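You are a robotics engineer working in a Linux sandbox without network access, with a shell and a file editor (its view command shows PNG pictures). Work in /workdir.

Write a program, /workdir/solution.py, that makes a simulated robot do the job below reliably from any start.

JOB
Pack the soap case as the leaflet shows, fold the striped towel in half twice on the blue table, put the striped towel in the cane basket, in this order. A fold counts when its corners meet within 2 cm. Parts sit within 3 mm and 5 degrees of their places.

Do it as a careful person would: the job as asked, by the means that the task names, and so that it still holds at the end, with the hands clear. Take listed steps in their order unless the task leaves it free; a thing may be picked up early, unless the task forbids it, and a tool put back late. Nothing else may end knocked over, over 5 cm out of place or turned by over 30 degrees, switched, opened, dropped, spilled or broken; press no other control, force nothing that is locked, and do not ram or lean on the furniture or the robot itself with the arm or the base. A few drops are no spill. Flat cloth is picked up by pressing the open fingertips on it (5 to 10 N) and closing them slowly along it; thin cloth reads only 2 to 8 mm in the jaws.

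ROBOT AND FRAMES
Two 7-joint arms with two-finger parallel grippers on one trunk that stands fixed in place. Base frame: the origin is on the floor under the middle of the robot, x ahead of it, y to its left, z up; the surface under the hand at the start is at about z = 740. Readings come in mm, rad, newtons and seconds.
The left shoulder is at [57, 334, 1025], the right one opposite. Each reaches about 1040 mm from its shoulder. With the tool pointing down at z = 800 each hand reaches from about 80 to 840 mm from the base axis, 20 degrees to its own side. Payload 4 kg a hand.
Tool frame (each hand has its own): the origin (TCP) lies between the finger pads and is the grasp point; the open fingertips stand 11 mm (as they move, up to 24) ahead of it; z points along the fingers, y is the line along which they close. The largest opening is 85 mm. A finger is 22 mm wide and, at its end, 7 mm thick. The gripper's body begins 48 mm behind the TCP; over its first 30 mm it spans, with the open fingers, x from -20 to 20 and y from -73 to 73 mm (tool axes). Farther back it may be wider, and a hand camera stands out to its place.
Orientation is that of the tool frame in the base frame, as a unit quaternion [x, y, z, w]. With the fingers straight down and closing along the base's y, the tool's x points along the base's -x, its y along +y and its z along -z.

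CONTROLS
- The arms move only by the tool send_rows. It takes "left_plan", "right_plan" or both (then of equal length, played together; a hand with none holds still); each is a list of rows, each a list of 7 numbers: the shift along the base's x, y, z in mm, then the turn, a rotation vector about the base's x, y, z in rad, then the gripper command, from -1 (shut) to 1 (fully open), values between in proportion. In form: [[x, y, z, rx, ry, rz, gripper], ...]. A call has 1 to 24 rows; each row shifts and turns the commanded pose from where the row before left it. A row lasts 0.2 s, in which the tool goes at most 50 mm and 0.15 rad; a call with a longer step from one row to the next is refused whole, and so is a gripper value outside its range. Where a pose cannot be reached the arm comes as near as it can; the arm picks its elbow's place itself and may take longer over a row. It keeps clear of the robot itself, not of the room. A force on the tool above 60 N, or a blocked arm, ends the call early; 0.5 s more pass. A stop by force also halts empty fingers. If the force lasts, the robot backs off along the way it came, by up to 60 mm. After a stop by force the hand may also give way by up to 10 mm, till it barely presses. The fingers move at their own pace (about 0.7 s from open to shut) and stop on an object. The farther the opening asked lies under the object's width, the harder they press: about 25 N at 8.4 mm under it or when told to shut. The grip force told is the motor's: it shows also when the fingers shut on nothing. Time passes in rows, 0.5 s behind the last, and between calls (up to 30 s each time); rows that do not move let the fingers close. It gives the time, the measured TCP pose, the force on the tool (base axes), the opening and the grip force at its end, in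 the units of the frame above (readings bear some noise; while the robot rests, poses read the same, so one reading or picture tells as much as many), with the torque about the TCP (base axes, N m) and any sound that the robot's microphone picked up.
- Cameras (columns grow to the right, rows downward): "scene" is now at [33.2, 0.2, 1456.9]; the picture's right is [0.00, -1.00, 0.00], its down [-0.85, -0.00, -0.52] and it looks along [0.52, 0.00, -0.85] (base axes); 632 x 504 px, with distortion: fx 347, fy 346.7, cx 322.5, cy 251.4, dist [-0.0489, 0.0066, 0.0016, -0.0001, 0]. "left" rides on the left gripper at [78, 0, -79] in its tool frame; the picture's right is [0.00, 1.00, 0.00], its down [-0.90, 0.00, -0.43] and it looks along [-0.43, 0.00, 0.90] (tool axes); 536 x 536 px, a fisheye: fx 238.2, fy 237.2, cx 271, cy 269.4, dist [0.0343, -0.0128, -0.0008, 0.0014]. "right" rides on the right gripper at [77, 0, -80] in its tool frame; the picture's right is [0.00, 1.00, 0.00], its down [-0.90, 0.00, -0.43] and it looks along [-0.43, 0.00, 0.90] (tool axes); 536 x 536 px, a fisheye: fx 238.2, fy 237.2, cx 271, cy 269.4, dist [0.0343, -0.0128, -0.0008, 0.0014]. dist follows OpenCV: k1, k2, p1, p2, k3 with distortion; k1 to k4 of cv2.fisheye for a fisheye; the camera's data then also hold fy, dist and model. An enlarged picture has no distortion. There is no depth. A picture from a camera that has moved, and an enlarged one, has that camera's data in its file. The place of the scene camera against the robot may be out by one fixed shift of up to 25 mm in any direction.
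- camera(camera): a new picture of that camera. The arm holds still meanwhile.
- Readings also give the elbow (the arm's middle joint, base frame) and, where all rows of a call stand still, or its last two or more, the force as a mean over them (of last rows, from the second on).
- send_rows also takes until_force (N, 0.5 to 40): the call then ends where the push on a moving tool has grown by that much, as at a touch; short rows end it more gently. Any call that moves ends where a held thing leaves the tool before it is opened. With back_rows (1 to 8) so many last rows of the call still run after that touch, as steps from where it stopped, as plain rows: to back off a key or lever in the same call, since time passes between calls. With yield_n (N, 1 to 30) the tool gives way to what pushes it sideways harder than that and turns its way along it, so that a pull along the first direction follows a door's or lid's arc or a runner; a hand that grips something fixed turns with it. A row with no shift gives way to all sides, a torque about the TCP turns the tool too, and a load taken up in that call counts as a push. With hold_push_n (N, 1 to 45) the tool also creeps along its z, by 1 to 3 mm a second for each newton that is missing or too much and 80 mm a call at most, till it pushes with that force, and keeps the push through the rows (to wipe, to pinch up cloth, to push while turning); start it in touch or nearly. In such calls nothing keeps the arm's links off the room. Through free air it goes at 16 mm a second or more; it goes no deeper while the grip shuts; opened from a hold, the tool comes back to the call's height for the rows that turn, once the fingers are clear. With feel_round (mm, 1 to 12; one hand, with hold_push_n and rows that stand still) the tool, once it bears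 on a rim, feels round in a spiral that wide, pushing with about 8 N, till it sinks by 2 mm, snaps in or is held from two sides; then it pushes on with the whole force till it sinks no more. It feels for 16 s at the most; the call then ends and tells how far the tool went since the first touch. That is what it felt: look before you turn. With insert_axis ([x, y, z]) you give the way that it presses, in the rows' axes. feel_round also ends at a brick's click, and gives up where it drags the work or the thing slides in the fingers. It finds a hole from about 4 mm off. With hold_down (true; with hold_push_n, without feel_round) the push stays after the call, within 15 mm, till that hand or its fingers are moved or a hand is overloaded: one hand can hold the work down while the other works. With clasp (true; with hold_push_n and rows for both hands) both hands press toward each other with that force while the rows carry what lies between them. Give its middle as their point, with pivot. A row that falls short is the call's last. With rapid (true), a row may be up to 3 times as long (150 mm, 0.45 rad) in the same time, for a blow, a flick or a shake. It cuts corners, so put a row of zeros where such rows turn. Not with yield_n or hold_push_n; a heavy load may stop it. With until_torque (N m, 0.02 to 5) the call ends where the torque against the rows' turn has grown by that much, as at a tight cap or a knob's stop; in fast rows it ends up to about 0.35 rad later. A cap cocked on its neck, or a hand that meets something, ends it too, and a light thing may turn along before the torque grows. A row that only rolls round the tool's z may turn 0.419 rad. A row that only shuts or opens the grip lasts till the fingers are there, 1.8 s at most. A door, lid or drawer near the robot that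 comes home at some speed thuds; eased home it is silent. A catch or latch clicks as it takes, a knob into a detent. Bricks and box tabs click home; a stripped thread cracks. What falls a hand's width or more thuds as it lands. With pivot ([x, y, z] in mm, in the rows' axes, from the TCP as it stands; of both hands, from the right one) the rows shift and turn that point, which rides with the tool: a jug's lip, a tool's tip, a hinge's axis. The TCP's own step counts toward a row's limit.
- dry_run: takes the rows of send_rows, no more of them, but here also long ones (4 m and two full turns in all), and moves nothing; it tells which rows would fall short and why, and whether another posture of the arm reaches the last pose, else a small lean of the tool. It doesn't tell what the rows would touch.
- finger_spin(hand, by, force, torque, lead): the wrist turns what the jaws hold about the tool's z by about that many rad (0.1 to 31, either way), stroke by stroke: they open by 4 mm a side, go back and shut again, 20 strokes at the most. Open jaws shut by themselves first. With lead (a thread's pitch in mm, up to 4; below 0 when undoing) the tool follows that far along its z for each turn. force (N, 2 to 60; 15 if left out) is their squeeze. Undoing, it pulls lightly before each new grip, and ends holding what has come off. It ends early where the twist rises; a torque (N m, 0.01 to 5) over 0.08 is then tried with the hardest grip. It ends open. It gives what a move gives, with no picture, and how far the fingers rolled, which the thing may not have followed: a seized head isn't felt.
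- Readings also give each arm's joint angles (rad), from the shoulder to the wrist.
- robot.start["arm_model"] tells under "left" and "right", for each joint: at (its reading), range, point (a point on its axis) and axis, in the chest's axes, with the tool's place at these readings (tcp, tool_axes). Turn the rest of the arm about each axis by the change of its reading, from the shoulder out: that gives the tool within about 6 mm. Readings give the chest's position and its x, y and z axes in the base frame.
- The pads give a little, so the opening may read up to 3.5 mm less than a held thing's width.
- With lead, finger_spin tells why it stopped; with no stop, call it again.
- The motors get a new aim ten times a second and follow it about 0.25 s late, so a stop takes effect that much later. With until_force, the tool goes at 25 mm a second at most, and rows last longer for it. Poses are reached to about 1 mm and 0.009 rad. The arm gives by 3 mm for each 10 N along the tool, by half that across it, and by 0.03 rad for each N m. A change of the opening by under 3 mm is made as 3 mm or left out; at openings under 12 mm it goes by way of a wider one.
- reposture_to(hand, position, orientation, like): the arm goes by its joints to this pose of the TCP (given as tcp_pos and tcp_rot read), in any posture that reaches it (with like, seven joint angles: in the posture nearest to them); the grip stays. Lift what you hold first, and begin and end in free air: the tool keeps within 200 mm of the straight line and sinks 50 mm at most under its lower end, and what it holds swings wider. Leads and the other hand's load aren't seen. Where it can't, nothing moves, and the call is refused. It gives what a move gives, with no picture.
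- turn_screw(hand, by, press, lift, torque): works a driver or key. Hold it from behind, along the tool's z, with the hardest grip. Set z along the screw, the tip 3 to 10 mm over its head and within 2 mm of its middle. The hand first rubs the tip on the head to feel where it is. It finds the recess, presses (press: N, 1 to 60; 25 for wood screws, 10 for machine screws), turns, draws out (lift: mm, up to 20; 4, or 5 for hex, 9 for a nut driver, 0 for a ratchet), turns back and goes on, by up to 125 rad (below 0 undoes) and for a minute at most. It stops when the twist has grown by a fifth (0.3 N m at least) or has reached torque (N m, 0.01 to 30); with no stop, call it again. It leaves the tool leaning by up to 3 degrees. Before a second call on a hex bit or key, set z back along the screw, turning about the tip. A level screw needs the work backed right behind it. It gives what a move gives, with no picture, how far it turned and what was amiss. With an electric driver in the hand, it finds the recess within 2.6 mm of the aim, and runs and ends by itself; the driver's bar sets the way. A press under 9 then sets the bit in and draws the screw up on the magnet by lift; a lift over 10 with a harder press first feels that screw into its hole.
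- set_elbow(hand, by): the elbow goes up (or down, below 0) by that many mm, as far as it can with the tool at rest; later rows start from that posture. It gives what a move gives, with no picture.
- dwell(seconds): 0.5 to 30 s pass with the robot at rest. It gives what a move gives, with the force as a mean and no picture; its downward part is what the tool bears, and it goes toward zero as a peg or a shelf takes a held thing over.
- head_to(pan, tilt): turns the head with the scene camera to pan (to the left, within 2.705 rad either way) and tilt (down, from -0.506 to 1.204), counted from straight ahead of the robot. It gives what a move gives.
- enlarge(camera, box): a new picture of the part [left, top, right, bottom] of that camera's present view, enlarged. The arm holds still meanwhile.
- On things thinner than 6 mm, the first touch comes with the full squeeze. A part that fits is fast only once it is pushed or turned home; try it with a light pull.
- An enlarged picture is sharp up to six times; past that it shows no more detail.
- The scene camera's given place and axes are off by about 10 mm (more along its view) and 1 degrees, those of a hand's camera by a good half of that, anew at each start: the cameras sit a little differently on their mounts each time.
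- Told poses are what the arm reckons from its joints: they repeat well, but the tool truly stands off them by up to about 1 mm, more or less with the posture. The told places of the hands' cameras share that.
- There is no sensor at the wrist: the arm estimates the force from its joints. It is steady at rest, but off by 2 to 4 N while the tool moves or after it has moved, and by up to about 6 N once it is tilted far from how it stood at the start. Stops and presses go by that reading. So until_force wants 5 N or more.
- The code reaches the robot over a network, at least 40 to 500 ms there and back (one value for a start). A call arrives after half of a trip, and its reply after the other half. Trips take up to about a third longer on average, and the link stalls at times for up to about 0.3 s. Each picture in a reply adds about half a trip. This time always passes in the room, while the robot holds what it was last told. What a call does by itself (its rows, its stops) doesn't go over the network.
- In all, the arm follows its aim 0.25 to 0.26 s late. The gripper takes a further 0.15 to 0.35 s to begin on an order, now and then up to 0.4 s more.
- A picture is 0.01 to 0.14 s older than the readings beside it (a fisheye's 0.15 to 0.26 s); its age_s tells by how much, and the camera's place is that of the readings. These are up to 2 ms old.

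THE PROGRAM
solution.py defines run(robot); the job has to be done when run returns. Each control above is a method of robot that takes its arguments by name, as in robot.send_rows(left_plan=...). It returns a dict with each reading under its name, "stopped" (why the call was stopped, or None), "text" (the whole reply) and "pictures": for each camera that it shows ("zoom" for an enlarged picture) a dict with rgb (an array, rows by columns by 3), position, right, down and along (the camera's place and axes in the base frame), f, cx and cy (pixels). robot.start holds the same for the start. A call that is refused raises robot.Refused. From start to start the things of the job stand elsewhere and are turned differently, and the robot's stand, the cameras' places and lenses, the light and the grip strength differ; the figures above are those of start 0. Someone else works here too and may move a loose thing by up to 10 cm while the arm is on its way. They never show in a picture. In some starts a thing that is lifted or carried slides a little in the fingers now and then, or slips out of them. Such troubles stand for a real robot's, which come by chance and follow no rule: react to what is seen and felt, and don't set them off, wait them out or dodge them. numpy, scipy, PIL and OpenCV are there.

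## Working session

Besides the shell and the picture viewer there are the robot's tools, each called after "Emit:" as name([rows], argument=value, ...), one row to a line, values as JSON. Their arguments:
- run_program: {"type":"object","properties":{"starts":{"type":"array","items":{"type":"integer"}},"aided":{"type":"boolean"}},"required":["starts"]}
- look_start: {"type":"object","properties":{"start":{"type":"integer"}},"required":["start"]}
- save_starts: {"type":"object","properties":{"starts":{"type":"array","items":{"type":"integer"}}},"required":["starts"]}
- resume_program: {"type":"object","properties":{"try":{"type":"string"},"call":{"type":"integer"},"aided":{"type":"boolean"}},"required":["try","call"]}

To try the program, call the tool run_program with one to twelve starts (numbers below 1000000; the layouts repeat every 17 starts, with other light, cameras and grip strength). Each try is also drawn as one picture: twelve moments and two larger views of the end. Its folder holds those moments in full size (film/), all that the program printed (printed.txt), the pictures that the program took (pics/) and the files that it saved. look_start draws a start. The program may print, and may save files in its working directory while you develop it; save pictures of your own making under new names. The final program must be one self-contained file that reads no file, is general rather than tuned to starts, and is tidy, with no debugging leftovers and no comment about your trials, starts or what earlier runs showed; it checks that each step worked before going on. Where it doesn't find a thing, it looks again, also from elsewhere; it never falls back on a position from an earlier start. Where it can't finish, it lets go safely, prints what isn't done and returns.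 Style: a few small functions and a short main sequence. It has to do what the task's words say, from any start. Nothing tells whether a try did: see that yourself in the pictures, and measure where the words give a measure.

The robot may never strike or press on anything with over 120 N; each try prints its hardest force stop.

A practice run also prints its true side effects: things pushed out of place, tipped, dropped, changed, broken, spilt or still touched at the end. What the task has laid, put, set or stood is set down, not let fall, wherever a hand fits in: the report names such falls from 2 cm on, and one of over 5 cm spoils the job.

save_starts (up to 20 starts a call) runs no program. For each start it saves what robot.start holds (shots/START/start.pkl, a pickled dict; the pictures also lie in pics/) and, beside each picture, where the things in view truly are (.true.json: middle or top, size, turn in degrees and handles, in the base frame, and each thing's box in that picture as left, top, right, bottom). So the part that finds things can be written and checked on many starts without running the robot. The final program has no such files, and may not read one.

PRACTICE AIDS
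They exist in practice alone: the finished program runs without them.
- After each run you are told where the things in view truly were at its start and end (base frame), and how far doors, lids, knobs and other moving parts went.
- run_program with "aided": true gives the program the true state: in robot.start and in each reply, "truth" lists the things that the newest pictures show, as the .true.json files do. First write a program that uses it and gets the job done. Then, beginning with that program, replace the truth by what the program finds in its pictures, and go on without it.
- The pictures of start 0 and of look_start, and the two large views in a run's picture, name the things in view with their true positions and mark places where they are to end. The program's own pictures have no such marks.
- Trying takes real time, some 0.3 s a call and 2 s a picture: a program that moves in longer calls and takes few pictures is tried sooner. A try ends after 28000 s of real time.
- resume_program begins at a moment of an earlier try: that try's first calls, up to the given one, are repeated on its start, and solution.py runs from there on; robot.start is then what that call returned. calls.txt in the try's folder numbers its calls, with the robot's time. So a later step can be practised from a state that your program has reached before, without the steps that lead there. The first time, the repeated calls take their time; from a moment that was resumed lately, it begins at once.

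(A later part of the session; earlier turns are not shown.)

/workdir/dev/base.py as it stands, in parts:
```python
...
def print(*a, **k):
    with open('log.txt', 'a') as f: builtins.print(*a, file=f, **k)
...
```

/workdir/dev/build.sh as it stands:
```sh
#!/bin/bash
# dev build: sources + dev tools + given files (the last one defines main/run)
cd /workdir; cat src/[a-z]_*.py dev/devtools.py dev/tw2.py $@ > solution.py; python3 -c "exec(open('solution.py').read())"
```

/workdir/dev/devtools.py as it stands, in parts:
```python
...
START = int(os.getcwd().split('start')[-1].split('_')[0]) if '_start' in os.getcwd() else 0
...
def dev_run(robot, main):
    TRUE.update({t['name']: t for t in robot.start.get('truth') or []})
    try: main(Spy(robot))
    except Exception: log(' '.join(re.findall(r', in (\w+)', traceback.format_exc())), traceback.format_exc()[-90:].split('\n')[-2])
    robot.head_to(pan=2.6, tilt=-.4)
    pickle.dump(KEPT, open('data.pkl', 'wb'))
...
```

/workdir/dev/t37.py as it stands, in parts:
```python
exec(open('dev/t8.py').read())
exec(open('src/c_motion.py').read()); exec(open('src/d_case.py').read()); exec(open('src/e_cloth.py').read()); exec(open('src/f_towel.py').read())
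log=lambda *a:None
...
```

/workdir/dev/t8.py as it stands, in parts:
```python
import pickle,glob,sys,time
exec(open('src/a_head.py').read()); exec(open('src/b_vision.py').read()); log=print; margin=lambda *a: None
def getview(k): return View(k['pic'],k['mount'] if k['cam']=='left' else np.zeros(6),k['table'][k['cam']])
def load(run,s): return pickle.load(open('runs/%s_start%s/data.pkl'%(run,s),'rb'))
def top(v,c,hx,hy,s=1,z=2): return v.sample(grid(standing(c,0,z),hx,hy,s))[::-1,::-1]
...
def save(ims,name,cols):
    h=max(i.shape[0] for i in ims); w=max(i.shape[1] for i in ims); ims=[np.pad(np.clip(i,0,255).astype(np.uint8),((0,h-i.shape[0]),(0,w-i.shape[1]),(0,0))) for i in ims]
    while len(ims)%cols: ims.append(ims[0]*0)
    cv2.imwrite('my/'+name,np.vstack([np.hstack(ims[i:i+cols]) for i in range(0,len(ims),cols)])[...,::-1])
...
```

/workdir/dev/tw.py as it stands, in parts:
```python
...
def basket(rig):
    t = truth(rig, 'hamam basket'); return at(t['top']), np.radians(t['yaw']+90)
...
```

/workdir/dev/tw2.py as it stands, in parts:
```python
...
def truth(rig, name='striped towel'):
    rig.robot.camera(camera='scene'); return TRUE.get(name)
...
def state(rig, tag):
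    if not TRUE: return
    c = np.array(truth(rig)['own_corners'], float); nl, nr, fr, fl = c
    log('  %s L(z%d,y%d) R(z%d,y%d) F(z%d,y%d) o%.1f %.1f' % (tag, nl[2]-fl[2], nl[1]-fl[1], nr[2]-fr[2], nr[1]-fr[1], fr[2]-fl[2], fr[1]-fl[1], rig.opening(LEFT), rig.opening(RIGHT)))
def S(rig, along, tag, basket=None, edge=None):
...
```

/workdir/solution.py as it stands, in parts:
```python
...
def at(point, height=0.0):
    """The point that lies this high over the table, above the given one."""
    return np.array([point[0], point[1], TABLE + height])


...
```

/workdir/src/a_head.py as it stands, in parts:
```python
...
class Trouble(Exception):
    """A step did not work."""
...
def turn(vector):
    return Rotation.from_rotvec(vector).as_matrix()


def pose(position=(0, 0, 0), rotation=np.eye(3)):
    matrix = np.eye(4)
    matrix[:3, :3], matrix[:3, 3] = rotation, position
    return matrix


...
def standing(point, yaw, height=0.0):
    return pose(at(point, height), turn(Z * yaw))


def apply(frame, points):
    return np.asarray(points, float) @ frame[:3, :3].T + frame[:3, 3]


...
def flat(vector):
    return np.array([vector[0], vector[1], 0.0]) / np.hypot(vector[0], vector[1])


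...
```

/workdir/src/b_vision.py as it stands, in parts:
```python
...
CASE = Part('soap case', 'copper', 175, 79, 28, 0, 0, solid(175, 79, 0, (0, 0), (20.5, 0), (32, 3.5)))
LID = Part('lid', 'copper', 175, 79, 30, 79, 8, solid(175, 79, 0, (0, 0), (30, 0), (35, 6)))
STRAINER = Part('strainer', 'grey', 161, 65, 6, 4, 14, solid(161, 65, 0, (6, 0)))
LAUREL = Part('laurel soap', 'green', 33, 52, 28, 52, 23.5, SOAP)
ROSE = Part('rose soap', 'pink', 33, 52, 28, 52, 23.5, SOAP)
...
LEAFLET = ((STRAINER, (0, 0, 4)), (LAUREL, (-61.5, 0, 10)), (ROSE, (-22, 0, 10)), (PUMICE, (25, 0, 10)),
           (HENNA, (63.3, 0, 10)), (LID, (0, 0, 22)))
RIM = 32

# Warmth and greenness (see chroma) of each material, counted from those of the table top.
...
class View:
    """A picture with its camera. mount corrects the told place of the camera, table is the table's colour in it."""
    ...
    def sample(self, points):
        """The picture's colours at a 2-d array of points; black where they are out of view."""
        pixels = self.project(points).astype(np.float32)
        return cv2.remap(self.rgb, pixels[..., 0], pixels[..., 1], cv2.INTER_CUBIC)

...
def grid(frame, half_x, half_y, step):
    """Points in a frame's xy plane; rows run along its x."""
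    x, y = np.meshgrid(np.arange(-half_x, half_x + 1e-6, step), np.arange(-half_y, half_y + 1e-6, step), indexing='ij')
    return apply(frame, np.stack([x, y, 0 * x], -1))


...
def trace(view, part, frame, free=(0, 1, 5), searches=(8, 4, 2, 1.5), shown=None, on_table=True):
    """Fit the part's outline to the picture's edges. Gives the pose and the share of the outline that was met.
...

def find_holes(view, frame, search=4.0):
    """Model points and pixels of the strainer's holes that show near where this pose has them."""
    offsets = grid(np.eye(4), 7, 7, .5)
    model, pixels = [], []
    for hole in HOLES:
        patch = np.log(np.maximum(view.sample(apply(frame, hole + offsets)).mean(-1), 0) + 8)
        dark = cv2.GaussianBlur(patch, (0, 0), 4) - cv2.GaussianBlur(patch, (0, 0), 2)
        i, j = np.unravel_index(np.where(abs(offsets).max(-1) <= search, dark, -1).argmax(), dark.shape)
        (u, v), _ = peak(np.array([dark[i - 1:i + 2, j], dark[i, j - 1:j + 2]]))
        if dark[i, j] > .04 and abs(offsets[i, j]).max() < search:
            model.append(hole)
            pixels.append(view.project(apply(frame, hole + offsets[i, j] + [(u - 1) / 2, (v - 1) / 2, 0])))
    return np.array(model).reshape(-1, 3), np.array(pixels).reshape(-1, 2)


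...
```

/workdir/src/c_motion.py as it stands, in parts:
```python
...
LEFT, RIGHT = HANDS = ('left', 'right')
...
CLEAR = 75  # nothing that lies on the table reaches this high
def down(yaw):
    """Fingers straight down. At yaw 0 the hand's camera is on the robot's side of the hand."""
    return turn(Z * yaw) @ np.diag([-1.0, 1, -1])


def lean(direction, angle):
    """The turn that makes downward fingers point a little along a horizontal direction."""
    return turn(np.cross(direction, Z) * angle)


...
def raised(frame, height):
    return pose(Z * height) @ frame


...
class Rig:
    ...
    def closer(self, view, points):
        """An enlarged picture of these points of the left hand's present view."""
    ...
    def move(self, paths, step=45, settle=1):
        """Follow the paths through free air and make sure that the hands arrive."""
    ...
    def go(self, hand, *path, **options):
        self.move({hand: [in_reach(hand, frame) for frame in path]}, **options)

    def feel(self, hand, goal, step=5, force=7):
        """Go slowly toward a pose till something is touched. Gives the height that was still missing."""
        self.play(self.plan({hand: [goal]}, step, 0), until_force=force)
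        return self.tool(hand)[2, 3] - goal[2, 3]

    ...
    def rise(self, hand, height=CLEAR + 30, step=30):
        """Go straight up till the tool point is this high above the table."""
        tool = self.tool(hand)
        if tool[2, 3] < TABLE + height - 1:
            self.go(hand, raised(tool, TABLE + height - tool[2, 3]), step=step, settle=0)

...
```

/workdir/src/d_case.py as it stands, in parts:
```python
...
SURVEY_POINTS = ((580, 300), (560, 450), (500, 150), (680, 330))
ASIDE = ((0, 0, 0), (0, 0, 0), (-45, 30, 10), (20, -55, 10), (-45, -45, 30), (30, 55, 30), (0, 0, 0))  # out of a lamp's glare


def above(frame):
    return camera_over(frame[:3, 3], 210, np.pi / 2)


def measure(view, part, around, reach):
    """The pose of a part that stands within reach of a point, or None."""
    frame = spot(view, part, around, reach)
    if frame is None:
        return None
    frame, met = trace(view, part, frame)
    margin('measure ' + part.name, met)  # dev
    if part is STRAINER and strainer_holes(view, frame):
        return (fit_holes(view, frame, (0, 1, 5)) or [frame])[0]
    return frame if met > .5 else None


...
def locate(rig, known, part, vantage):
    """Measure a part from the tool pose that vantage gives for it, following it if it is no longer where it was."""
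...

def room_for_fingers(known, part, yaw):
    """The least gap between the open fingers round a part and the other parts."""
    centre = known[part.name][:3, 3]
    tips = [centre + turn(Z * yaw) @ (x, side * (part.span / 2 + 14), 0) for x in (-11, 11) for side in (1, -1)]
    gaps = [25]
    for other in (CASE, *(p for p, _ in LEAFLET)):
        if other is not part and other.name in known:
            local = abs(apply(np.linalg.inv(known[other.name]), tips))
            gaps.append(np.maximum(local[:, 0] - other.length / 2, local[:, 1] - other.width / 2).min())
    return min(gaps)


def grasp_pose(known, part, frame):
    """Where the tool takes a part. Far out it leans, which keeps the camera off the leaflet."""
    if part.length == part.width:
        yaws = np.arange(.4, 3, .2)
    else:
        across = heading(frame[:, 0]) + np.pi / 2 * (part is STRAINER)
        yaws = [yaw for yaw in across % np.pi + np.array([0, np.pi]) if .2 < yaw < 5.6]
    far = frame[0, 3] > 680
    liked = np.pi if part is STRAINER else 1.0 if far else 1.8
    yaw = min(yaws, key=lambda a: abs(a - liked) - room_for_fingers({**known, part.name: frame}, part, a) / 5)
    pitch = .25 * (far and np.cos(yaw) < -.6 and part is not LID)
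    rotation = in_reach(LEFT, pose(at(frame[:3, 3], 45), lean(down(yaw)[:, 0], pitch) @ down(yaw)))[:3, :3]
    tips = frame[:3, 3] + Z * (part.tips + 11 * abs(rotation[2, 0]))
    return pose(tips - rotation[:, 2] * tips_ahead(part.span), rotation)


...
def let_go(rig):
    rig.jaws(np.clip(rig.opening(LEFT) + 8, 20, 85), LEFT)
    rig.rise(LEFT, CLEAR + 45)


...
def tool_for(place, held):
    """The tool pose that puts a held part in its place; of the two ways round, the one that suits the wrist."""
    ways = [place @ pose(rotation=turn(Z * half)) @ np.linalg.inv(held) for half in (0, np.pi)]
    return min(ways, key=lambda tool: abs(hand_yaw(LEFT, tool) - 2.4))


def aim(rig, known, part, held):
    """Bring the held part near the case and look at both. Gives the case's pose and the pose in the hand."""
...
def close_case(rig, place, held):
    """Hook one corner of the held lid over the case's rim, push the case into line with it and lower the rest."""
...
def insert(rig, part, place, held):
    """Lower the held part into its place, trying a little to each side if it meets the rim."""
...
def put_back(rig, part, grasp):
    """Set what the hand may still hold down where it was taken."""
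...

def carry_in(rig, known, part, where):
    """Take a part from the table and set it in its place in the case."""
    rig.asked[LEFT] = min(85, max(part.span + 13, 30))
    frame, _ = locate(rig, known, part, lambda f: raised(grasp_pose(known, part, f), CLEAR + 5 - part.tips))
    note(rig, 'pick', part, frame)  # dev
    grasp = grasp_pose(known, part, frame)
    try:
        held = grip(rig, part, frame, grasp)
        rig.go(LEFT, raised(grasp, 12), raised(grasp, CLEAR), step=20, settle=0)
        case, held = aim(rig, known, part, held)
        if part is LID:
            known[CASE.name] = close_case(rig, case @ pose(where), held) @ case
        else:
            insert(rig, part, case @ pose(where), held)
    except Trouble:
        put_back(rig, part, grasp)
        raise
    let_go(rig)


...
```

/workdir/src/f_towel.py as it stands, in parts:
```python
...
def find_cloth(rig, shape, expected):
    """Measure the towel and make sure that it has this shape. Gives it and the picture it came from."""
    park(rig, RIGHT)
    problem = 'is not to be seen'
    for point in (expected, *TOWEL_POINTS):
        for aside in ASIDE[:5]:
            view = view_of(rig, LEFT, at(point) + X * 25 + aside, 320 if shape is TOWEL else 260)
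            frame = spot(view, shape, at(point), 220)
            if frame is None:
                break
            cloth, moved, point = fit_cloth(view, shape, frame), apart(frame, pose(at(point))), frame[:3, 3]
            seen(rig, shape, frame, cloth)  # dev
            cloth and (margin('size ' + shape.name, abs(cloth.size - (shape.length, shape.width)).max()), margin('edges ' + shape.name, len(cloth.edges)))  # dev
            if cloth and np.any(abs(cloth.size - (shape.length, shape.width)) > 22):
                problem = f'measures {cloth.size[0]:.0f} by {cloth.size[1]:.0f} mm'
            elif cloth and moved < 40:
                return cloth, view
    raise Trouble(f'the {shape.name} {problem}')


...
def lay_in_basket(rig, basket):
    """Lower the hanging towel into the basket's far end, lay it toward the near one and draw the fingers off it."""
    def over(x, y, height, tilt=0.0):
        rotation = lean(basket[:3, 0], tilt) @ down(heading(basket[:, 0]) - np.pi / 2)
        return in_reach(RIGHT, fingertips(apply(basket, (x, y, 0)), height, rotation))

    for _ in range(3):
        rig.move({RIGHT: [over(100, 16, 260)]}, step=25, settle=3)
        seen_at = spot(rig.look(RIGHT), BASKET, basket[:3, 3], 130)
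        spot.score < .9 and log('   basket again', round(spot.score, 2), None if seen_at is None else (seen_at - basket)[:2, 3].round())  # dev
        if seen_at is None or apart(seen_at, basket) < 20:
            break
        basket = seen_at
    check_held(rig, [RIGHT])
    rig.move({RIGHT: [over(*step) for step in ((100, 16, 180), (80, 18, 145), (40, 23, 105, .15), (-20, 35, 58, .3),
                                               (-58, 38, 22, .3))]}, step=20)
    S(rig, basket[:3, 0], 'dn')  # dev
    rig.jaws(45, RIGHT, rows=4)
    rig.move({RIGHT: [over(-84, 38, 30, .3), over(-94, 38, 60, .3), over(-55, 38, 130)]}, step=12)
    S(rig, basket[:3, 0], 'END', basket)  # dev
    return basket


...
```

```bash
cd /workdir && cp dev/final_074.py solution.py; for d in runs/080_*; do echo "== ${d##*start}"; grep -v "^up\|grip" $d/log.txt | sed 's/\.0//g; s/ soap//; s/ stone//' | cut -c1-150 | awk '/touch/{printf "%s |", $0; next}{print}'; done; python3 - <<'E'
exec(open('dev/t8.py').read())
ims=[]
for s in (5916,5917,5920):
    for k in load('080',s):
        if k['tag'].startswith('zoom r'): im=cv2.resize(k['pic']['rgb'],(200,200)); ims.append(im)
    for k in load('080',s):
        if k['tag'].startswith('side') and ('strainer' not in k['tag'] or s==5920):
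            v=getview(k); h=100 if 'strainer' in k['tag'] else 40; ims.append(top(v,at(v.frame[:3,3]),h,h,h/100,20))
    while len(ims)%7: ims.append(ims[0]*0)
save(ims,'a1.png',7)
E
```

```text
== 5916
   touch 8.1 yaw 1.5 way 1 |r1 laurel [609, 509, 756] -93 90 [740, 773]
   touch 7.6 yaw 1.5 way 1 |r2 laurel [610, 521, 757] -93 180 [740, 774]
   touch 7.8 yaw 1.5 way 1 |r3 laurel [610, 534, 756] -94 90 [740, 773]
   touch 8 yaw 1.5 way 1 |r4 laurel [612, 547, 757] 86 0 [740, 774]
   touch 10.7 yaw 1.2 way 1 |side pumice [711, 379, 763] -56 52 [731, 795]
   touch 24.2 yaw 2.8 way 1 |side henna pot [366, 205, 757] 81 0 [740, 775]
  WHY left hand would fall short: row 1, 2, 3, 4, 5, 6 (row 1: joint 4 at its end (1 is at the shoulder); short by 10 mm and 0.122 rad; no clear postu
      left [421. 257. 846.] [413. 224. 798.] [-0.76  0.56 -0.84  2.53 -0.14 -0.26  0.86]
  WHY left hand would fall short: row 1, 2, 3, 4, 5, 6 (row 1: joint 4 at its end (1 is at the shoulder); short by 10 mm and 0.122 rad; no clear postu
      left [421. 258. 847.] [413. 224. 798.] [-0.76  0.56 -0.84  2.53 -0.14 -0.26  0.86]
== 5917
   touch 8.8 yaw 1.4 way 1 |r1 rose [569, 443, 756] 79 90 [740, 773]
   touch 8.4 yaw 1.4 way 1 |r2 rose [569, 443, 756] 79 90 [740, 773]
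   touch 7.6 yaw 1.4 way 1 |r3 rose [574, 472, 756] -101 90 [740, 773]
   touch 8.4 yaw 1.4 way 1 |r4 rose [576, 486, 757] -101 0 [740, 774]
   touch 8.8 yaw 3.9 way -1 |side pumice [730, 440, 763] 39 51 [735, 792]
   touch 4.1 yaw 1.8 way 1 |side henna pot [673, 512, 755] 11 88 [736, 774]
  WHY left hand would fall short: row 1, 2, 3, 4 (row 1: joint 4, 7 at its end (1 is at the shoulder); short by 12 mm and 0.122 rad; no clear posture 
      left [422. 334. 841.] [414. 312. 798.] [-0.72  0.53 -0.22  2.52 -1.9   0.56  35]
  WHY left hand would fall short: row 1, 2, 3, 4 (row 1: joint 4, 7 at its end (1 is at the shoulder); short by 12 mm and 0.122 rad; no clear posture 
      left [422. 334. 841.] [414. 312. 798.] [-0.71  0.53 -0.22  2.53 -1.92  0.56  35]
== 5918
   touch 7.1 yaw 1.2 way 1 |r1 laurel [667, 397, 756] 71 90 [740, 773]
   touch 6.7 yaw 1.2 way 1 |r2 laurel [667, 397, 756] 71 90 [740, 773]
   touch 6.5 yaw 1.3 way 1 |r3 laurel [676, 424, 756] 73 90 [740, 773]
   touch 9.6 yaw 1.2 way 1 |r4 laurel [675, 433, 757] -107 0 [740, 774]
   touch 8.7 yaw 1.8 way -1 |side pumice [455, 352, 760] 11 90 [734, 786]
   touch 5.4 yaw 1 way -1 |side henna pot [705, 459, 754] 136 88 [733, 776]
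  WHY left hand would fall short: row 1, 2, 3, 4, 5, 6 (row 1: joint 4 at its end (1 is at the shoulder); short by 9 mm and 0.105 rad; no clear postur
      left [448. 235. 844.] [439. 207. 798.] [-0.81  1.13 -1.49  2.53 -17 -11  1.64]
  WHY left hand would fall short: row 1, 2, 3, 4, 5, 6 (row 1: joint 4 at its end (1 is at the shoulder); short by 9 mm and 0.105 rad; no clear postur
      left [449. 235. 844.] [439. 207. 798.] [-0.81  1.13 -1.48  2.52 -17 -11  1.64]
== 5919
   touch 7.5 yaw 2.4 way 1 |r1 rose [502, 564, 756] 140 90 [740, 773]
   touch 7.9 yaw 2.4 way 1 |r2 rose [502, 564, 756] 140 90 [740, 773]
   touch 8.2 yaw 2.4 way 1 |r3 rose [481, 584, 756] -41 90 [740, 773]
   touch 7.6 yaw 2.4 way 1 |r4 rose [470, 593, 757] -41 0 [740, 774]
   touch 6.9 yaw 1.8 way -1 |side pumice [613, 538, 760] 12 90 [737, 784]
   touch 4.1 yaw 1.8 way -1 |side henna pot [449, 473, 755] 35 88 [737, 772]
  WHY left hand would fall short: row 1, 2, 3, 4, 5, 6, 7 (row 1: joint 4 at its end (1 is at the shoulder); short by 8 mm and 0.122 rad; no clear pos
      left [453. 326. 844.] [444. 294. 798.] [-0.65  0.5  -0.52  2.53  0.24 -0.38  0.34]
  WHY left hand would fall short: row 1, 2, 3, 4, 5, 6 (row 1: joint 4 at its end (1 is at the shoulder); short by 9 mm and 0.14 rad; no clear posture
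      left [453. 326. 844.] [444. 294. 798.] [-0.69  0.52 -0.58  2.53  0.12 -0.38  0.44]
== 5920
   touch 7.8 yaw 4 way 1 |r1 laurel [521, 288, 756] 47 90 [740, 773]
   touch 7.8 yaw 4 way 1 |r2 laurel [510, 277, 757] 47 180 [740, 774]
   touch 16.5 yaw 4 way 1 |r3 laurel [493, 263, 756] -134 90 [740, 773]
    stop stopped in row 5 (left hand): the held thing left the tool; the comman
   touch 29.6 yaw 3.9 way 1 |r4 laurel [488, 269, 756] 167 90 [740, 773]
   touch 18.8 yaw 1 way 1 |side pumice [823, 332, 757] -106 0 [740, 774]
   touch 16.4 yaw 1 way 1 |side henna pot [749, 353, 755] -31 88 [733, 776]
   touch 7.8 yaw 1.7 way -1 |side strainer [537, 149, 768] 7 103 [732, 804]
== 5921
   touch 7.6 yaw 3.4 way -1 |  WHY left hand would fall short: row 1, 2, 3, 4, 5, 6, 7, 8 (row 1: joint 6, 7 at its end (1 is at the shoulder); short by 6 mm and 0.122 rad; anothe
      left [636. 375. 864.] [642. 421. 871.] [-0.43  1.48 -1.88  13 -1.5  -25  36]
  WHY left hand would fall short: row 1, 2, 3, 4, 5, 6, 7, 8 (row 1: joint 6, 7 at its end (1 is at the shoulder); short by 6 mm and 0.122 rad; anothe
      left [636. 375. 864.] [642. 421. 871.] [-0.43  1.48 -1.88  14 -1.5  -25  36]
dev_run main snap go move <run_path>.Trouble: the left hand did not get to its place
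```

View /workdir/my/a1.png

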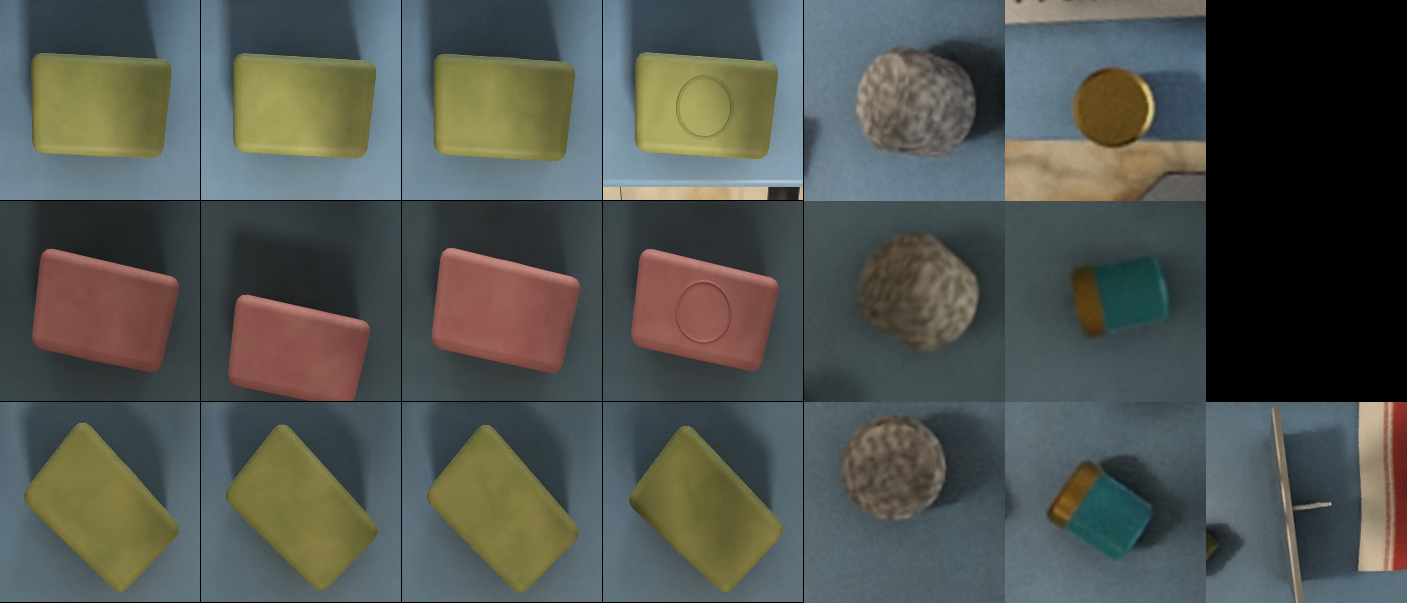

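```bash
cd /workdir
cat > dev/t41.py <<'E'
exec(open('dev/t8.py').read())
exec(open('src/c_motion.py').read()); exec(open('src/d_case.py').read())
log=lambda *a:None
def stamp(view, frame, R=10.3):
    patch = np.log(np.maximum(view.sample(grid(raised(frame, 34), 15, 15, .2)).sum(-1), 0) + 24)
    relief = abs(cv2.GaussianBlur(patch, (0, 0), 1.5) - cv2.GaussianBlur(patch, (0, 0), 3))
    off = abs(np.linalg.norm(grid(np.eye(4), 12.6, 12.6, .2), axis=-1) - R)
    ring, beside = (cv2.matchTemplate(relief, np.float32(m / m.sum()), cv2.TM_CCORR) for m in (off < .5, abs(off - 1.8) < .5))
    return (ring / (beside + 1e-4)).max()
for s in range(5916,5922):
    K=load('080',s); out=[]
    for a,b in zip(K,K[1:]):
        if b['tag'].startswith('zoom'):
            part=LAUREL if 'laurel' in b['tag'] else ROSE; v=getview(a); f=measure(v,part,at(v.frame[:3,3]),40)
            z=View(b['pic'],b['mount'],v.table)
            out.append('%s %s/%.1f'%(b['tag'].split()[1],','.join('%.1f'%stamp(z,f,R) for R in (9.9,10.2,10.5)),stamp(v,f)))
    print(s,*out)
E
python3 dev/t41.py
```

```text
5916 up 4.3,4.2,3.7/2.1 up 4.7,4.4,3.4/2.0 r1 1.1,1.1,1.1/1.1 r2 1.0,1.0,1.0/1.1 r3 1.0,1.0,1.0/1.1 r4 4.4,3.9,3.1/2.1
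5917 up 7.2,5.8,4.3/2.1 up 6.5,5.8,4.6/1.8 r1 1.3,1.3,1.3/1.1 r2 1.2,1.2,1.2/1.2 r3 1.1,1.2,1.2/1.1 r4 6.6,6.2,4.6/2.0
5918 up 3.9,3.9,3.4/2.0 up 3.8,3.8,3.4/1.9 r1 1.1,1.1,1.0/1.1 r2 1.0,1.0,1.0/1.0 r3 1.1,1.1,1.0/1.1 r4 4.4,4.0,3.3/2.0
5919 up 4.9,4.6,3.5/2.0 up 4.6,4.4,3.5/2.0 r1 1.1,1.0,1.0/1.1 r2 1.0,1.0,1.0/1.0 r3 1.1,1.0,1.0/1.0 r4 4.7,4.4,3.5/2.0
5920 up 4.3,4.2,3.3/2.2 up 4.9,4.6,3.8/2.2 r1 1.0,1.0,1.1/1.0 r2 1.1,1.0,1.0/1.1 r3 1.1,1.1,1.1/1.2 r4 1.1,1.1,1.1/1.2
5921 up 3.5,3.4,2.9/1.9 up 4.3,4.1,3.4/2.0
```

```bash
cd /workdir && cp -r src dev/src_074 && python3 - <<'E'
import re
def sub(f,a,b):
    s=open(f).read(); assert s.count(a)==1,(f,a,s.count(a)); open(f,'w').write(s.replace(a,b))
sub('src/b_vision.py','''def find_holes(view''','''def stamp_shows(view, frame):
    """Whether the ring that is stamped on a soap's top shows on the face that is up."""
    patch = np.log(np.maximum(view.sample(grid(raised(frame, 34), 15, 15, .2)).sum(-1), 0) + 24)
    relief = abs(cv2.GaussianBlur(patch, (0, 0), 1.5) - cv2.GaussianBlur(patch, (0, 0), 3))
    off = abs(np.linalg.norm(grid(np.eye(4), 12.6, 12.6, .2), axis=-1) - STAMP_RADIUS)
    ring, beside = (cv2.matchTemplate(relief, np.float32(m / m.sum()), cv2.TM_CCORR) for m in (off < .5, abs(off - 1.8) < .5))
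    log('   stamp %.1f' % np.max(ring / (beside + 1e-4)))  # dev
    return np.max(ring / (beside + 1e-4)) > 1.9


def find_holes(view''')
sub('src/b_vision.py','RIM = 32\n','RIM, STAMP_RADIUS = 32, 10\n')
D='src/d_case.py'
sub(D,'''    return frame if met > .5 else None
''','''    if part.length == part.width and .35 < met <= .5:  # a sheen on the table weakens the contrast in colour
        return frame if trace(view, part, frame, searches=(2, 1.5), on_table=False)[1] > .65 else None
    return frame if met > .5 else None
''')
sub(D,'''def room_for_fingers(known, part, yaw):
    """The least gap between the open fingers round a part and the other parts."""
    centre = known[part.name][:3, 3]
    tips = [centre + turn(Z * yaw) @ (x, side * (part.span / 2 + 14), 0) for x in (-11, 11) for side in (1, -1)]
    gaps = [25]
    for other in (CASE, *(p for p, _ in LEAFLET)):
        if other is not part and other.name in known:
            local = abs(apply(np.linalg.inv(known[other.name]), tips))
            gaps.append(np.maximum(local[:, 0] - other.length / 2, local[:, 1] - other.width / 2).min())
    return min(gaps)
''','''def room_for_fingers(known, part, centre, yaw):
    """The least gap between the other parts and the open fingers round this one, if it stood at centre."""
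    tips = [centre + turn(Z * yaw) @ (x, side * (part.span / 2 + 14), 0) for x in (-11, 11) for side in (1, 0, -1)]
    gaps = [100]
    for other in (CASE, *(p for p, _ in LEAFLET)):
        if other is not part and other.name in known:
            local = abs(apply(np.linalg.inv(known[other.name]), tips))
            gaps.append(np.maximum(local[:, 0] - other.length / 2, local[:, 1] - other.width / 2).min())
    return min(gaps)
'''.replace('(1, 0, -1)','(1, -1)'))
sub(D,"abs(a - liked) - room_for_fingers({**known, part.name: frame}, part, a) / 5)","abs(a - liked) - min(room_for_fingers(known, part, frame[:3, 3], a), 25) / 5)")
sub(D,'''def carry_in(rig, known, part, where):
    """Take a part from the table and set it in its place in the case."""
''','''def move_part(rig, known, part, put):
    """Take a part from the table and let go of it after put, which is given its pose in the hand, has set it down."""
''')
sub(D,'''        case, held = aim(rig, known, part, held)
        if part is LID:
            known[CASE.name] = close_case(rig, case @ pose(where), held) @ case
        else:
            insert(rig, part, case @ pose(where), held)
    except Trouble:
        put_back(rig, part, grasp)
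        raise
    let_go(rig)
''','''        put(held)
    except Trouble:
        put_back(rig, part, grasp)
        raise
    let_go(rig)


def set_in_case(rig, known, part, where, held):
    case, held = aim(rig, known, part, held)
    if part is LID:
        known[CASE.name] = close_case(rig, case @ pose(where), held) @ case
    else:
        insert(rig, part, case @ pose(where), held)


def tip_over(rig, known, soap, held):
    """Set the held soap on an edge at a free place, tipped past its balance, so that it settles on its next face."""
    point = max(grid(standing((590, 330), 0), 120, 70, 20).reshape(-1, 3),
                key=lambda p: min(room_for_fingers(known, soap, p + Y * y, yaw) for y in (0, 40) for yaw in (0, ROLL_YAW)))
    known[soap.name] = standing(point, ROLL_YAW + np.pi)
    tipped = pose(at(point, 17), lean(down(ROLL_YAW)[:, 0], 1.0) @ known[soap.name][:3, :3]) @ pose(-Z * 17)
    goal = tipped @ np.linalg.inv(held)
    rig.go(LEFT, raised(known[soap.name] @ np.linalg.inv(held), CLEAR), raised(goal, CLEAR), raised(goal, 25), step=30)
    missing = rig.feel(LEFT, goal, step=3)
    log('   tip at', point[:2], 'missing %.1f' % missing)  # dev
    if missing > 14:
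        raise Trouble(f'the {soap.name} met something on its way down')


def turn_stamp_up(rig, known, soap):
    """Roll a soap that has fallen over, a quarter turn at a time, till its stamp is on top."""
    for aside in ASIDE:
        frame, view = locate(rig, known, soap, lambda f: pose(aside) @ above(f))
        if stamp_shows(rig.closer(view, apply(frame, soap.hull)), frame):
            return
        move_part(rig, known, soap, lambda held: tip_over(rig, known, soap, held))
    raise Trouble(f"the {soap.name}'s stamp does not come to the top")
''')
sub(D,'''            if frame is None:
                carry_in(rig, known, part, where)
''','''            if frame is None:
                if attempt and part in (LAUREL, ROSE):
                    turn_stamp_up(rig, known, part)
                move_part(rig, known, part, lambda held: set_in_case(rig, known, part, where, held))
''')
sub(D,'''# out of a lamp's glare
''','''# out of a lamp's glare
ROLL_YAW = 1.7  # the wrist has room to lean the hand far over at this yaw
''')
F='src/f_towel.py'
sub(F,'lay it toward the near one and draw the fingers off it."""','lay it toward the near one, let go and pat its corners flat."""')
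sub(F,'''over(-55, 38, 130)]}, step=12)
''','''over(-55, 38, 110)]}, step=12)
    S(rig, basket[:3, 0], 'off')  # dev
    rig.asked[RIGHT] = 20
    rig.move({RIGHT: [over(-55, 45, 45)]}, step=20)
    rig.feel(RIGHT, over(-55, 45, 0), force=6)
    rig.rise(RIGHT, 150)
''')
E
cat > dev/m17.py <<'E'
plain_pack = pack
def pack(rig, known, part, where):
    soap = (LAUREL, ROSE)[START % 2]
    if part is soap:
        for k in range(1 + START // 2 % 3):
            try: move_part(rig, known, soap, lambda held: tip_over(rig, known, soap, held))
            except Trouble as t: log('setup', t); let_go(rig)
        def somewhere(held):
            f = np.array(origin) @ pose(rotation=turn(Z * np.pi * (START // 6 % 2))); known[soap.name] = f; g = tool_for(f, held)
            rig.go(LEFT, raised(g, CLEAR), raised(g, 20), step=30); rig.feel(LEFT, raised(g, -3))
        try: move_part(rig, known, soap, somewhere)
        except Trouble as t: log('setup', t); let_go(rig)
        log('SETUP tilt', truth(rig, soap.name)['tilt'], rig.state['time'])
        try: turn_stamp_up(rig, known, soap)
        except Trouble as t: log('UP failed', t); let_go(rig)
        log('UP', rig.state['time'])
    if part is STRAINER: origin[:] = locate(rig, known, soap, above)[0]
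    plain_pack(rig, known, part, where)
origin = np.eye(4)
whole = run
def run(robot): dev_run(robot, whole)
E
dev/build.sh dev/m17.py
```

```text
(no output)
```

Emit:
run_program(starts=[5939,5940,5941,5942,5943,5944,5945,5946], aided=true)

```text
start 5939: the program ran to its end; ended at 441 s after 266 calls; force stops 0; side effects: none; picture: runs/081_start5939/film.png
truly, at the start (base frame, mm): copper soap case middle [564.0, 241.0, 756.0], turned -85.0 degrees; soap strainer middle [410.0, 264.0, 761.0], turned -81.0 degrees; laurel soap middle [720.0, 509.0, 757.0], turned 87.0 degrees; rose soap middle [678.0, 423.0, 757.0], turned 146.0 degrees; pumice stone middle [522.0, 394.0, 757.0], turned 14.0 degrees; henna pot middle [439.0, 457.0, 757.0], turned 161.0 degrees; copper case lid middle [727.0, 264.0, 769.0], turned -77.0 degrees; striped towel middle [563.0, -69.0, 741.0], its own corners [[407.0, 130.0, 741.0], [433.0, -270.0, 741.0], [710.0, -263.0, 741.0], [685.0, 137.0, 741.0]], 100% lying open; blue table top [700.0, -20.0, 740.0], turned -90.0 degrees; hamam basket top [618.0, -430.0, 745.0], turned -64.0 degrees
truly, at the end (base frame, mm): copper soap case middle [567.0, 238.0, 756.0], turned -85.0 degrees; rose soap middle [565.0, 259.0, 767.0], turned 95.0 degrees; copper case lid middle [568.0, 237.0, 791.0], turned -85.0 degrees; striped towel middle [623.0, -412.0, 749.0], its own corners [[506.0, -394.0, 746.0], [514.0, -395.0, 751.0], [508.0, -390.0, 749.0], [511.0, -397.0, 748.0]], 27% lying open; hamam basket top [618.0, -430.0, 745.0], turned -64.0 degrees; cane basket middle [618.0, -430.0, 760.0], turned -64.0 degrees
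Trying again: the strainer has slipped out.
The job is done.

start 5940: the program ran to its end; ended at 429 s after 257 calls; force stops 0; side effects: none; picture: runs/081_start5940/film.png
truly, at the start (base frame, mm): copper soap case middle [597.0, 359.0, 756.0], turned -86.0 degrees; soap strainer middle [480.0, 360.0, 761.0], turned -109.0 degrees; laurel soap middle [562.0, 544.0, 757.0], turned 179.0 degrees; rose soap middle [734.0, 557.0, 757.0], turned 60.0 degrees; pumice stone middle [446.0, 528.0, 757.0], turned 8.0 degrees; henna pot middle [625.0, 553.0, 757.0], turned -151.0 degrees; copper case lid middle [732.0, 356.0, 769.0], turned -109.0 degrees; striped towel middle [600.0, 1.0, 741.0], its own corners [[441.0, 198.0, 741.0], [473.0, -202.0, 741.0], [750.0, -191.0, 741.0], [718.0, 209.0, 741.0]], 100% lying open; blue table top [750.0, 30.0, 740.0], turned -90.0 degrees; hamam basket top [680.0, -337.0, 745.0], turned -94.0 degrees
truly, at the end (base frame, mm): copper soap case middle [600.0, 356.0, 756.0], turned -86.0 degrees; laurel soap middle [595.0, 417.0, 767.0], turned 94.0 degrees; copper case lid middle [601.0, 356.0, 791.0], turned -86.0 degrees; striped towel middle [682.0, -335.0, 750.0], its own corners [[590.0, -255.0, 746.0], [595.0, -268.0, 751.0], [593.0, -262.0, 749.0], [591.0, -266.0, 748.0]], 27% lying open; hamam basket top [680.0, -337.0, 745.0], turned -94.0 degrees; cane basket middle [680.0, -337.0, 760.0], turned -94.0 degrees
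The job is done.

start 5941: the program ran to its end; ended at 518 s after 270 calls; force stops 0; side effects: none; picture: runs/081_start5941/film.png
truly, at the start (base frame, mm): copper soap case middle [539.0, 154.0, 756.0], turned -87.0 degrees; soap strainer middle [435.0, 165.0, 761.0], turned -97.0 degrees; laurel soap middle [749.0, 412.0, 757.0], turned -21.0 degrees; rose soap middle [605.0, 386.0, 757.0], turned 101.0 degrees; pumice stone middle [540.0, 321.0, 757.0], turned -22.0 degrees; henna pot middle [666.0, 334.0, 757.0], turned 7.0 degrees; copper case lid middle [674.0, 178.0, 769.0], turned -83.0 degrees; striped towel middle [560.0, -150.0, 741.0], its own corners [[393.0, 40.0, 741.0], [441.0, -358.0, 741.0], [718.0, -335.0, 741.0], [669.0, 62.0, 741.0]], 100% lying open; blue table top [700.0, -120.0, 740.0], turned -90.0 degrees; hamam basket top [580.0, -533.0, 745.0], turned -73.0 degrees; leaflet middle [882.0, 112.0, 873.0], turned -97.0 degrees
truly, at the end (base frame, mm): copper soap case middle [542.0, 150.0, 756.0], turned -87.0 degrees; rose soap middle [540.0, 171.0, 767.0], turned 94.0 degrees; copper case lid middle [542.0, 149.0, 791.0], turned -87.0 degrees; striped towel middle [592.0, -543.0, 751.0], its own corners [[478.0, -514.0, 746.0], [485.0, -513.0, 751.0], [481.0, -506.0, 748.0], [481.0, -519.0, 748.0]], 26% lying open; blue table top [700.0, -120.0, 740.0], turned -90.0 degrees; hamam basket top [580.0, -533.0, 745.0], turned -73.0 degrees; cane basket middle [580.0, -533.0, 760.0], turned -73.0 degrees
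The job is done.

start 5942: the program ran to its end; ended at 469 s after 255 calls; force stops 0; side effects: none; picture: runs/081_start5942/film.png
truly, at the start (base frame, mm): copper soap case middle [604.0, 204.0, 756.0], turned -99.0 degrees; soap strainer middle [485.0, 214.0, 761.0], turned -100.0 degrees; laurel soap middle [537.0, 351.0, 757.0], turned -83.0 degrees; rose soap middle [580.0, 443.0, 757.0], turned 174.0 degrees; pumice stone middle [673.0, 423.0, 757.0], turned 94.0 degrees; henna pot middle [473.0, 421.0, 757.0], turned -168.0 degrees; copper case lid middle [751.0, 197.0, 769.0], turned -70.0 degrees; striped towel middle [649.0, -118.0, 741.0], its own corners [[498.0, 85.0, 741.0], [514.0, -316.0, 741.0], [791.0, -315.0, 741.0], [775.0, 85.0, 741.0]], 100% lying open; blue table top [750.0, -70.0, 740.0], turned -90.0 degrees; hamam basket top [635.0, -458.0, 745.0], turned -76.0 degrees; cane basket middle [635.0, -458.0, 760.0], turned -76.0 degrees
truly, at the end (base frame, mm): copper soap case middle [606.0, 199.0, 756.0], turned -99.0 degrees; laurel soap middle [615.0, 259.0, 767.0], turned -98.0 degrees; copper case lid middle [607.0, 198.0, 791.0], turned -99.0 degrees; striped towel middle [640.0, -446.0, 750.0], its own corners [[525.0, -404.0, 746.0], [537.0, -415.0, 751.0], [532.0, -409.0, 749.0], [529.0, -416.0, 748.0]], 27% lying open; hamam basket top [635.0, -458.0, 745.0], turned -76.0 degrees; cane basket middle [635.0, -458.0, 760.0], turned -76.0 degrees
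The job is done.

start 5943: the program ran to its end; ended at 421 s after 257 calls; force stops 0; side effects: none; picture: runs/081_start5943/film.png
truly, at the start (base frame, mm): copper soap case middle [564.0, 225.0, 756.0], turned -99.0 degrees; soap strainer middle [462.0, 183.0, 761.0], turned -91.0 degrees; laurel soap middle [552.0, 416.0, 757.0], turned 91.0 degrees; rose soap middle [751.0, 453.0, 757.0], turned -118.0 degrees; pumice stone middle [632.0, 416.0, 757.0], turned -154.0 degrees; henna pot middle [432.0, 358.0, 757.0], turned 63.0 degrees; copper case lid middle [709.0, 248.0, 769.0], turned -86.0 degrees; striped towel middle [600.0, -112.0, 741.0], its own corners [[462.0, 100.0, 741.0], [453.0, -301.0, 741.0], [730.0, -318.0, 741.0], [739.0, 83.0, 741.0]], 100% lying open; blue table top [700.0, -70.0, 740.0], turned -90.0 degrees; hamam basket top [562.0, -476.0, 745.0], turned -104.0 degrees; cane basket middle [562.0, -476.0, 760.0], turned -104.0 degrees
truly, at the end (base frame, mm): copper soap case middle [567.0, 220.0, 756.0], turned -99.0 degrees; rose soap middle [571.0, 242.0, 767.0], turned -99.0 degrees; copper case lid middle [568.0, 220.0, 791.0], turned -99.0 degrees; striped towel middle [566.0, -469.0, 750.0], its own corners [[483.0, -382.0, 746.0], [488.0, -392.0, 751.0], [488.0, -384.0, 749.0], [484.0, -389.0, 748.0]], 27% lying open; hamam basket top [562.0, -476.0, 745.0], turned -104.0 degrees; cane basket middle [562.0, -476.0, 760.0], turned -104.0 degrees
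The job is done.

start 5944: the program ran to its end; ended at 427 s after 246 calls; force stops 0; side effects: none; picture: runs/081_start5944/film.png
truly, at the start (base frame, mm): copper soap case middle [589.0, 248.0, 756.0], turned -75.0 degrees; soap strainer middle [430.0, 254.0, 761.0], turned -122.0 degrees; laurel soap middle [397.0, 443.0, 757.0], turned -2.0 degrees; rose soap middle [580.0, 443.0, 757.0], turned -36.0 degrees; pumice stone middle [678.0, 500.0, 757.0], turned -173.0 degrees; henna pot middle [515.0, 385.0, 757.0], turned -86.0 degrees; copper case lid middle [729.0, 295.0, 769.0], turned 95.0 degrees; striped towel middle [579.0, -69.0, 741.0], its own corners [[418.0, 126.0, 741.0], [455.0, -274.0, 741.0], [731.0, -259.0, 741.0], [693.0, 139.0, 741.0]], 100% lying open; blue table top [700.0, -20.0, 740.0], turned -90.0 degrees; hamam basket top [614.0, -440.0, 745.0], turned -117.0 degrees; leaflet middle [918.0, 185.0, 873.0], turned -89.0 degrees
truly, at the end (base frame, mm): copper soap case middle [595.0, 244.0, 756.0], turned -75.0 degrees; laurel soap middle [579.0, 303.0, 767.0], turned -75.0 degrees; copper case lid middle [595.0, 244.0, 791.0], turned 105.0 degrees; striped towel middle [630.0, -431.0, 750.0], its own corners [[576.0, -326.0, 746.0], [580.0, -334.0, 751.0], [580.0, -325.0, 749.0], [575.0, -333.0, 748.0]], 27% lying open; hamam basket top [623.0, -445.0, 745.0], turned -120.0 degrees; cane basket middle [623.0, -445.0, 760.0], turned -120.0 degrees
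The job is done.

start 5945: the program ran to its end; ended at 516 s after 269 calls; force stops 0; side effects: none; picture: runs/081_start5945/film.png
truly, at the start (base frame, mm): copper soap case middle [561.0, 268.0, 756.0], turned -88.0 degrees; soap strainer middle [438.0, 326.0, 761.0], turned -87.0 degrees; laurel soap middle [561.0, 397.0, 757.0], turned -87.0 degrees; rose soap middle [515.0, 510.0, 757.0], turned -37.0 degrees; pumice stone middle [653.0, 439.0, 757.0], turned -3.0 degrees; henna pot middle [718.0, 461.0, 757.0], turned -87.0 degrees; copper case lid middle [671.0, 265.0, 769.0], turned -89.0 degrees; striped towel middle [604.0, -62.0, 741.0], its own corners [[438.0, 128.0, 741.0], [485.0, -270.0, 741.0], [761.0, -247.0, 741.0], [714.0, 151.0, 741.0]], 100% lying open; blue table top [700.0, -20.0, 740.0], turned -90.0 degrees; hamam basket top [653.0, -432.0, 745.0], turned -103.0 degrees; leaflet middle [875.0, 137.0, 873.0], turned -95.0 degrees; cane basket middle [653.0, -432.0, 760.0], turned -103.0 degrees
truly, at the end (base frame, mm): copper soap case middle [566.0, 265.0, 756.0], turned -88.0 degrees; rose soap middle [565.0, 287.0, 767.0], turned -88.0 degrees; copper case lid middle [566.0, 265.0, 791.0], turned -88.0 degrees; striped towel middle [655.0, -428.0, 750.0], its own corners [[570.0, -340.0, 746.0], [575.0, -353.0, 751.0], [574.0, -346.0, 749.0], [569.0, -353.0, 748.0]], 27% lying open; hamam basket top [653.0, -432.0, 745.0], turned -103.0 degrees; cane basket middle [653.0, -432.0, 760.0], turned -103.0 degrees
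The job is done.

start 5946: the program ran to its end; ended at 513 s after 271 calls; force stops 0; side effects: none; picture: runs/081_start5946/film.png
truly, at the start (base frame, mm): copper soap case middle [553.0, 304.0, 756.0], turned -85.0 degrees; soap strainer middle [430.0, 349.0, 761.0], turned -88.0 degrees; laurel soap middle [607.0, 453.0, 757.0], turned 169.0 degrees; rose soap middle [679.0, 471.0, 757.0], turned -117.0 degrees; pumice stone middle [594.0, 540.0, 757.0], turned -21.0 degrees; henna pot middle [511.0, 464.0, 757.0], turned 57.0 degrees; copper case lid middle [670.0, 315.0, 769.0], turned -90.0 degrees; striped towel middle [594.0, -16.0, 741.0], its own corners [[430.0, 176.0, 741.0], [473.0, -223.0, 741.0], [749.0, -203.0, 741.0], [706.0, 195.0, 741.0]], 100% lying open; blue table top [700.0, 30.0, 740.0], turned -90.0 degrees; hamam basket top [562.0, -390.0, 745.0], turned -71.0 degrees; cane basket middle [562.0, -390.0, 760.0], turned -71.0 degrees
truly, at the end (base frame, mm): copper soap case middle [556.0, 301.0, 756.0], turned -84.0 degrees; laurel soap middle [550.0, 363.0, 767.0], turned 96.0 degrees; copper case lid middle [556.0, 302.0, 791.0], turned -85.0 degrees; striped towel middle [560.0, -377.0, 749.0], its own corners [[445.0, -343.0, 746.0], [454.0, -347.0, 750.0], [449.0, -341.0, 748.0], [450.0, -349.0, 748.0]], 27% lying open; hamam basket top [562.0, -390.0, 745.0], turned -71.0 degrees; cane basket middle [562.0, -390.0, 760.0], turned -71.0 degrees
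The job is done.
```

```bash
cd /workdir && cp dev/final_074.py solution.py; for d in runs/081_*; do echo "${d##*start}: $(grep -E "^SETUP|^UP|stamp|tip at|setup|WHY|TROUBLE" $d/log.txt | sed 's/   //; s/tip at //; s/missing /m/; s/\. / /g' | cut -c1-60 | tr '\n' '|')"; grep -E "=> (laurel|rose)" $d/log.txt | sed 's/.*true//' | tr '\n' '|'; grep RES $d/log.txt | sed 's/.*dn/dn/' ; done
```

```text
5939: TROUBLE the strainer has slipped out|[610 400.] m5.7|[610 400.] m5.9|[610 400.] m6.0|SETUP tilt 90 178.9|stamp 1.2|[610 400.] m6.1|stamp 4.5|UP 202.1|
 [-61.4  -1.8] foot 750 yaw 0 tilt 0| [-22.1  -0.1] foot 750 yaw 0 tilt 0|dn 8 o4.0 F39|off 9|END 9(7,3,3/-4,3,-5) x-90 z4
5940: [470 260.] m4.8|SETUP tilt 90 102.5|stamp 1.1|[470 260.] m5.6|stamp 1.3|[470 260.] m5.5|stamp 1.2|[470 260.] m6.8|stamp 5.4|UP 165.9|
 [-61.2  -0.3] foot 750 yaw 0 tilt 0| [-24.1  -0.2] foot 750 yaw 0 tilt 0|dn 15 o4.3 F26|off 15|END 15(6,4,2/-12,-7,-11) x-91 z5
5941: [470 400.] m5.5|SETUP tilt 90 132.8|stamp 1.1|[470 400.] m6.0|stamp 1.2|[470 400.] m5.5|stamp 1.3|[470 400.] m6.6|stamp 6.3|UP 202.2|
 [-61.2  -1.4] foot 750 yaw 0 tilt 0| [-21.1  -0.7] foot 750 yaw 0 tilt 0|dn 14 o4.4 F31|off 13|END 13(7,5,1/-1,7,-6) x-91 z6
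5942: [470 260.] m5.5|[470 260.] m7.1|SETUP tilt 180 118.9|stamp 1.1|[470 260.] m6.9|stamp 1.0|[470 260.] m6.7|stamp 3.5|UP 163.4|
 [-61.8   0.2] foot 750 yaw 0 tilt 0| [-22.5   1.4] foot 750 yaw 0 tilt 0|dn 16 o4.4 F29|off 17|END 17(9,6,1/-13,-6,-13) x-94 z5
5943: [530 400.] m8.1|[530 400.] m6.6|SETUP tilt 180 130.6|stamp 1.1|[530 400.] m5.3|stamp 1.1|[530 400.] m6.0|stamp 4.9|UP 171.0|
 [-60.8   0.1] foot 750 yaw 0 tilt 0| [-21.4   0.6] foot 750 yaw -1 tilt 0|dn 15 o4.4 F21|off 12|END 12(7,5,2/-9,-1,-7) x-89 z5
5944: [470 260.] m6.6|[470 260.] m7.2|[470 260.] m6.4|SETUP tilt 90 132.8|stamp 1.2|[470 260.] m7.2|stamp 6.4|UP 159.4|
 [-61.1  -0.2] foot 750 yaw 0 tilt 0| [-20.4   1.3] foot 750 yaw 1 tilt 0|dn 12 o4.0 F41|off 10|END 10(7,3,3/-5,3,-7) x-92 z5
5945: [470 400.] m7.2|[470 400.] m7.1|[470 400.] m5.9|SETUP tilt 90 171.8|stamp 1.1|[470 400.] m6.1|stamp 5.6|UP 199.3|
 [-61.    0.3] foot 750 yaw 0 tilt 0| [-22.   -0.2] foot 750 yaw 0 tilt 0|dn 14 o4.1 F37|off 15|END 15(8,5,2/-12,-5,-13) x-92 z5
5946: [470 260.] m5.4|SETUP tilt 90 114.7|stamp 1.1|[470 260.] m8.4|stamp 1.3|[470 260.] m6.2|stamp 1.2|[470 260.] m6.3|stamp 5.2|UP 185.8|
 [-64.3   0. ] foot 750 yaw 1 tilt 0| [-62.3  -0.2] foot 750 yaw 1 tilt 0| [-22.1   0.1] foot 750 yaw 0 tilt 0|dn 10 o4.3 F22|off 11|END 11(7,4,3/-7,1,-7) x-89 z4
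```

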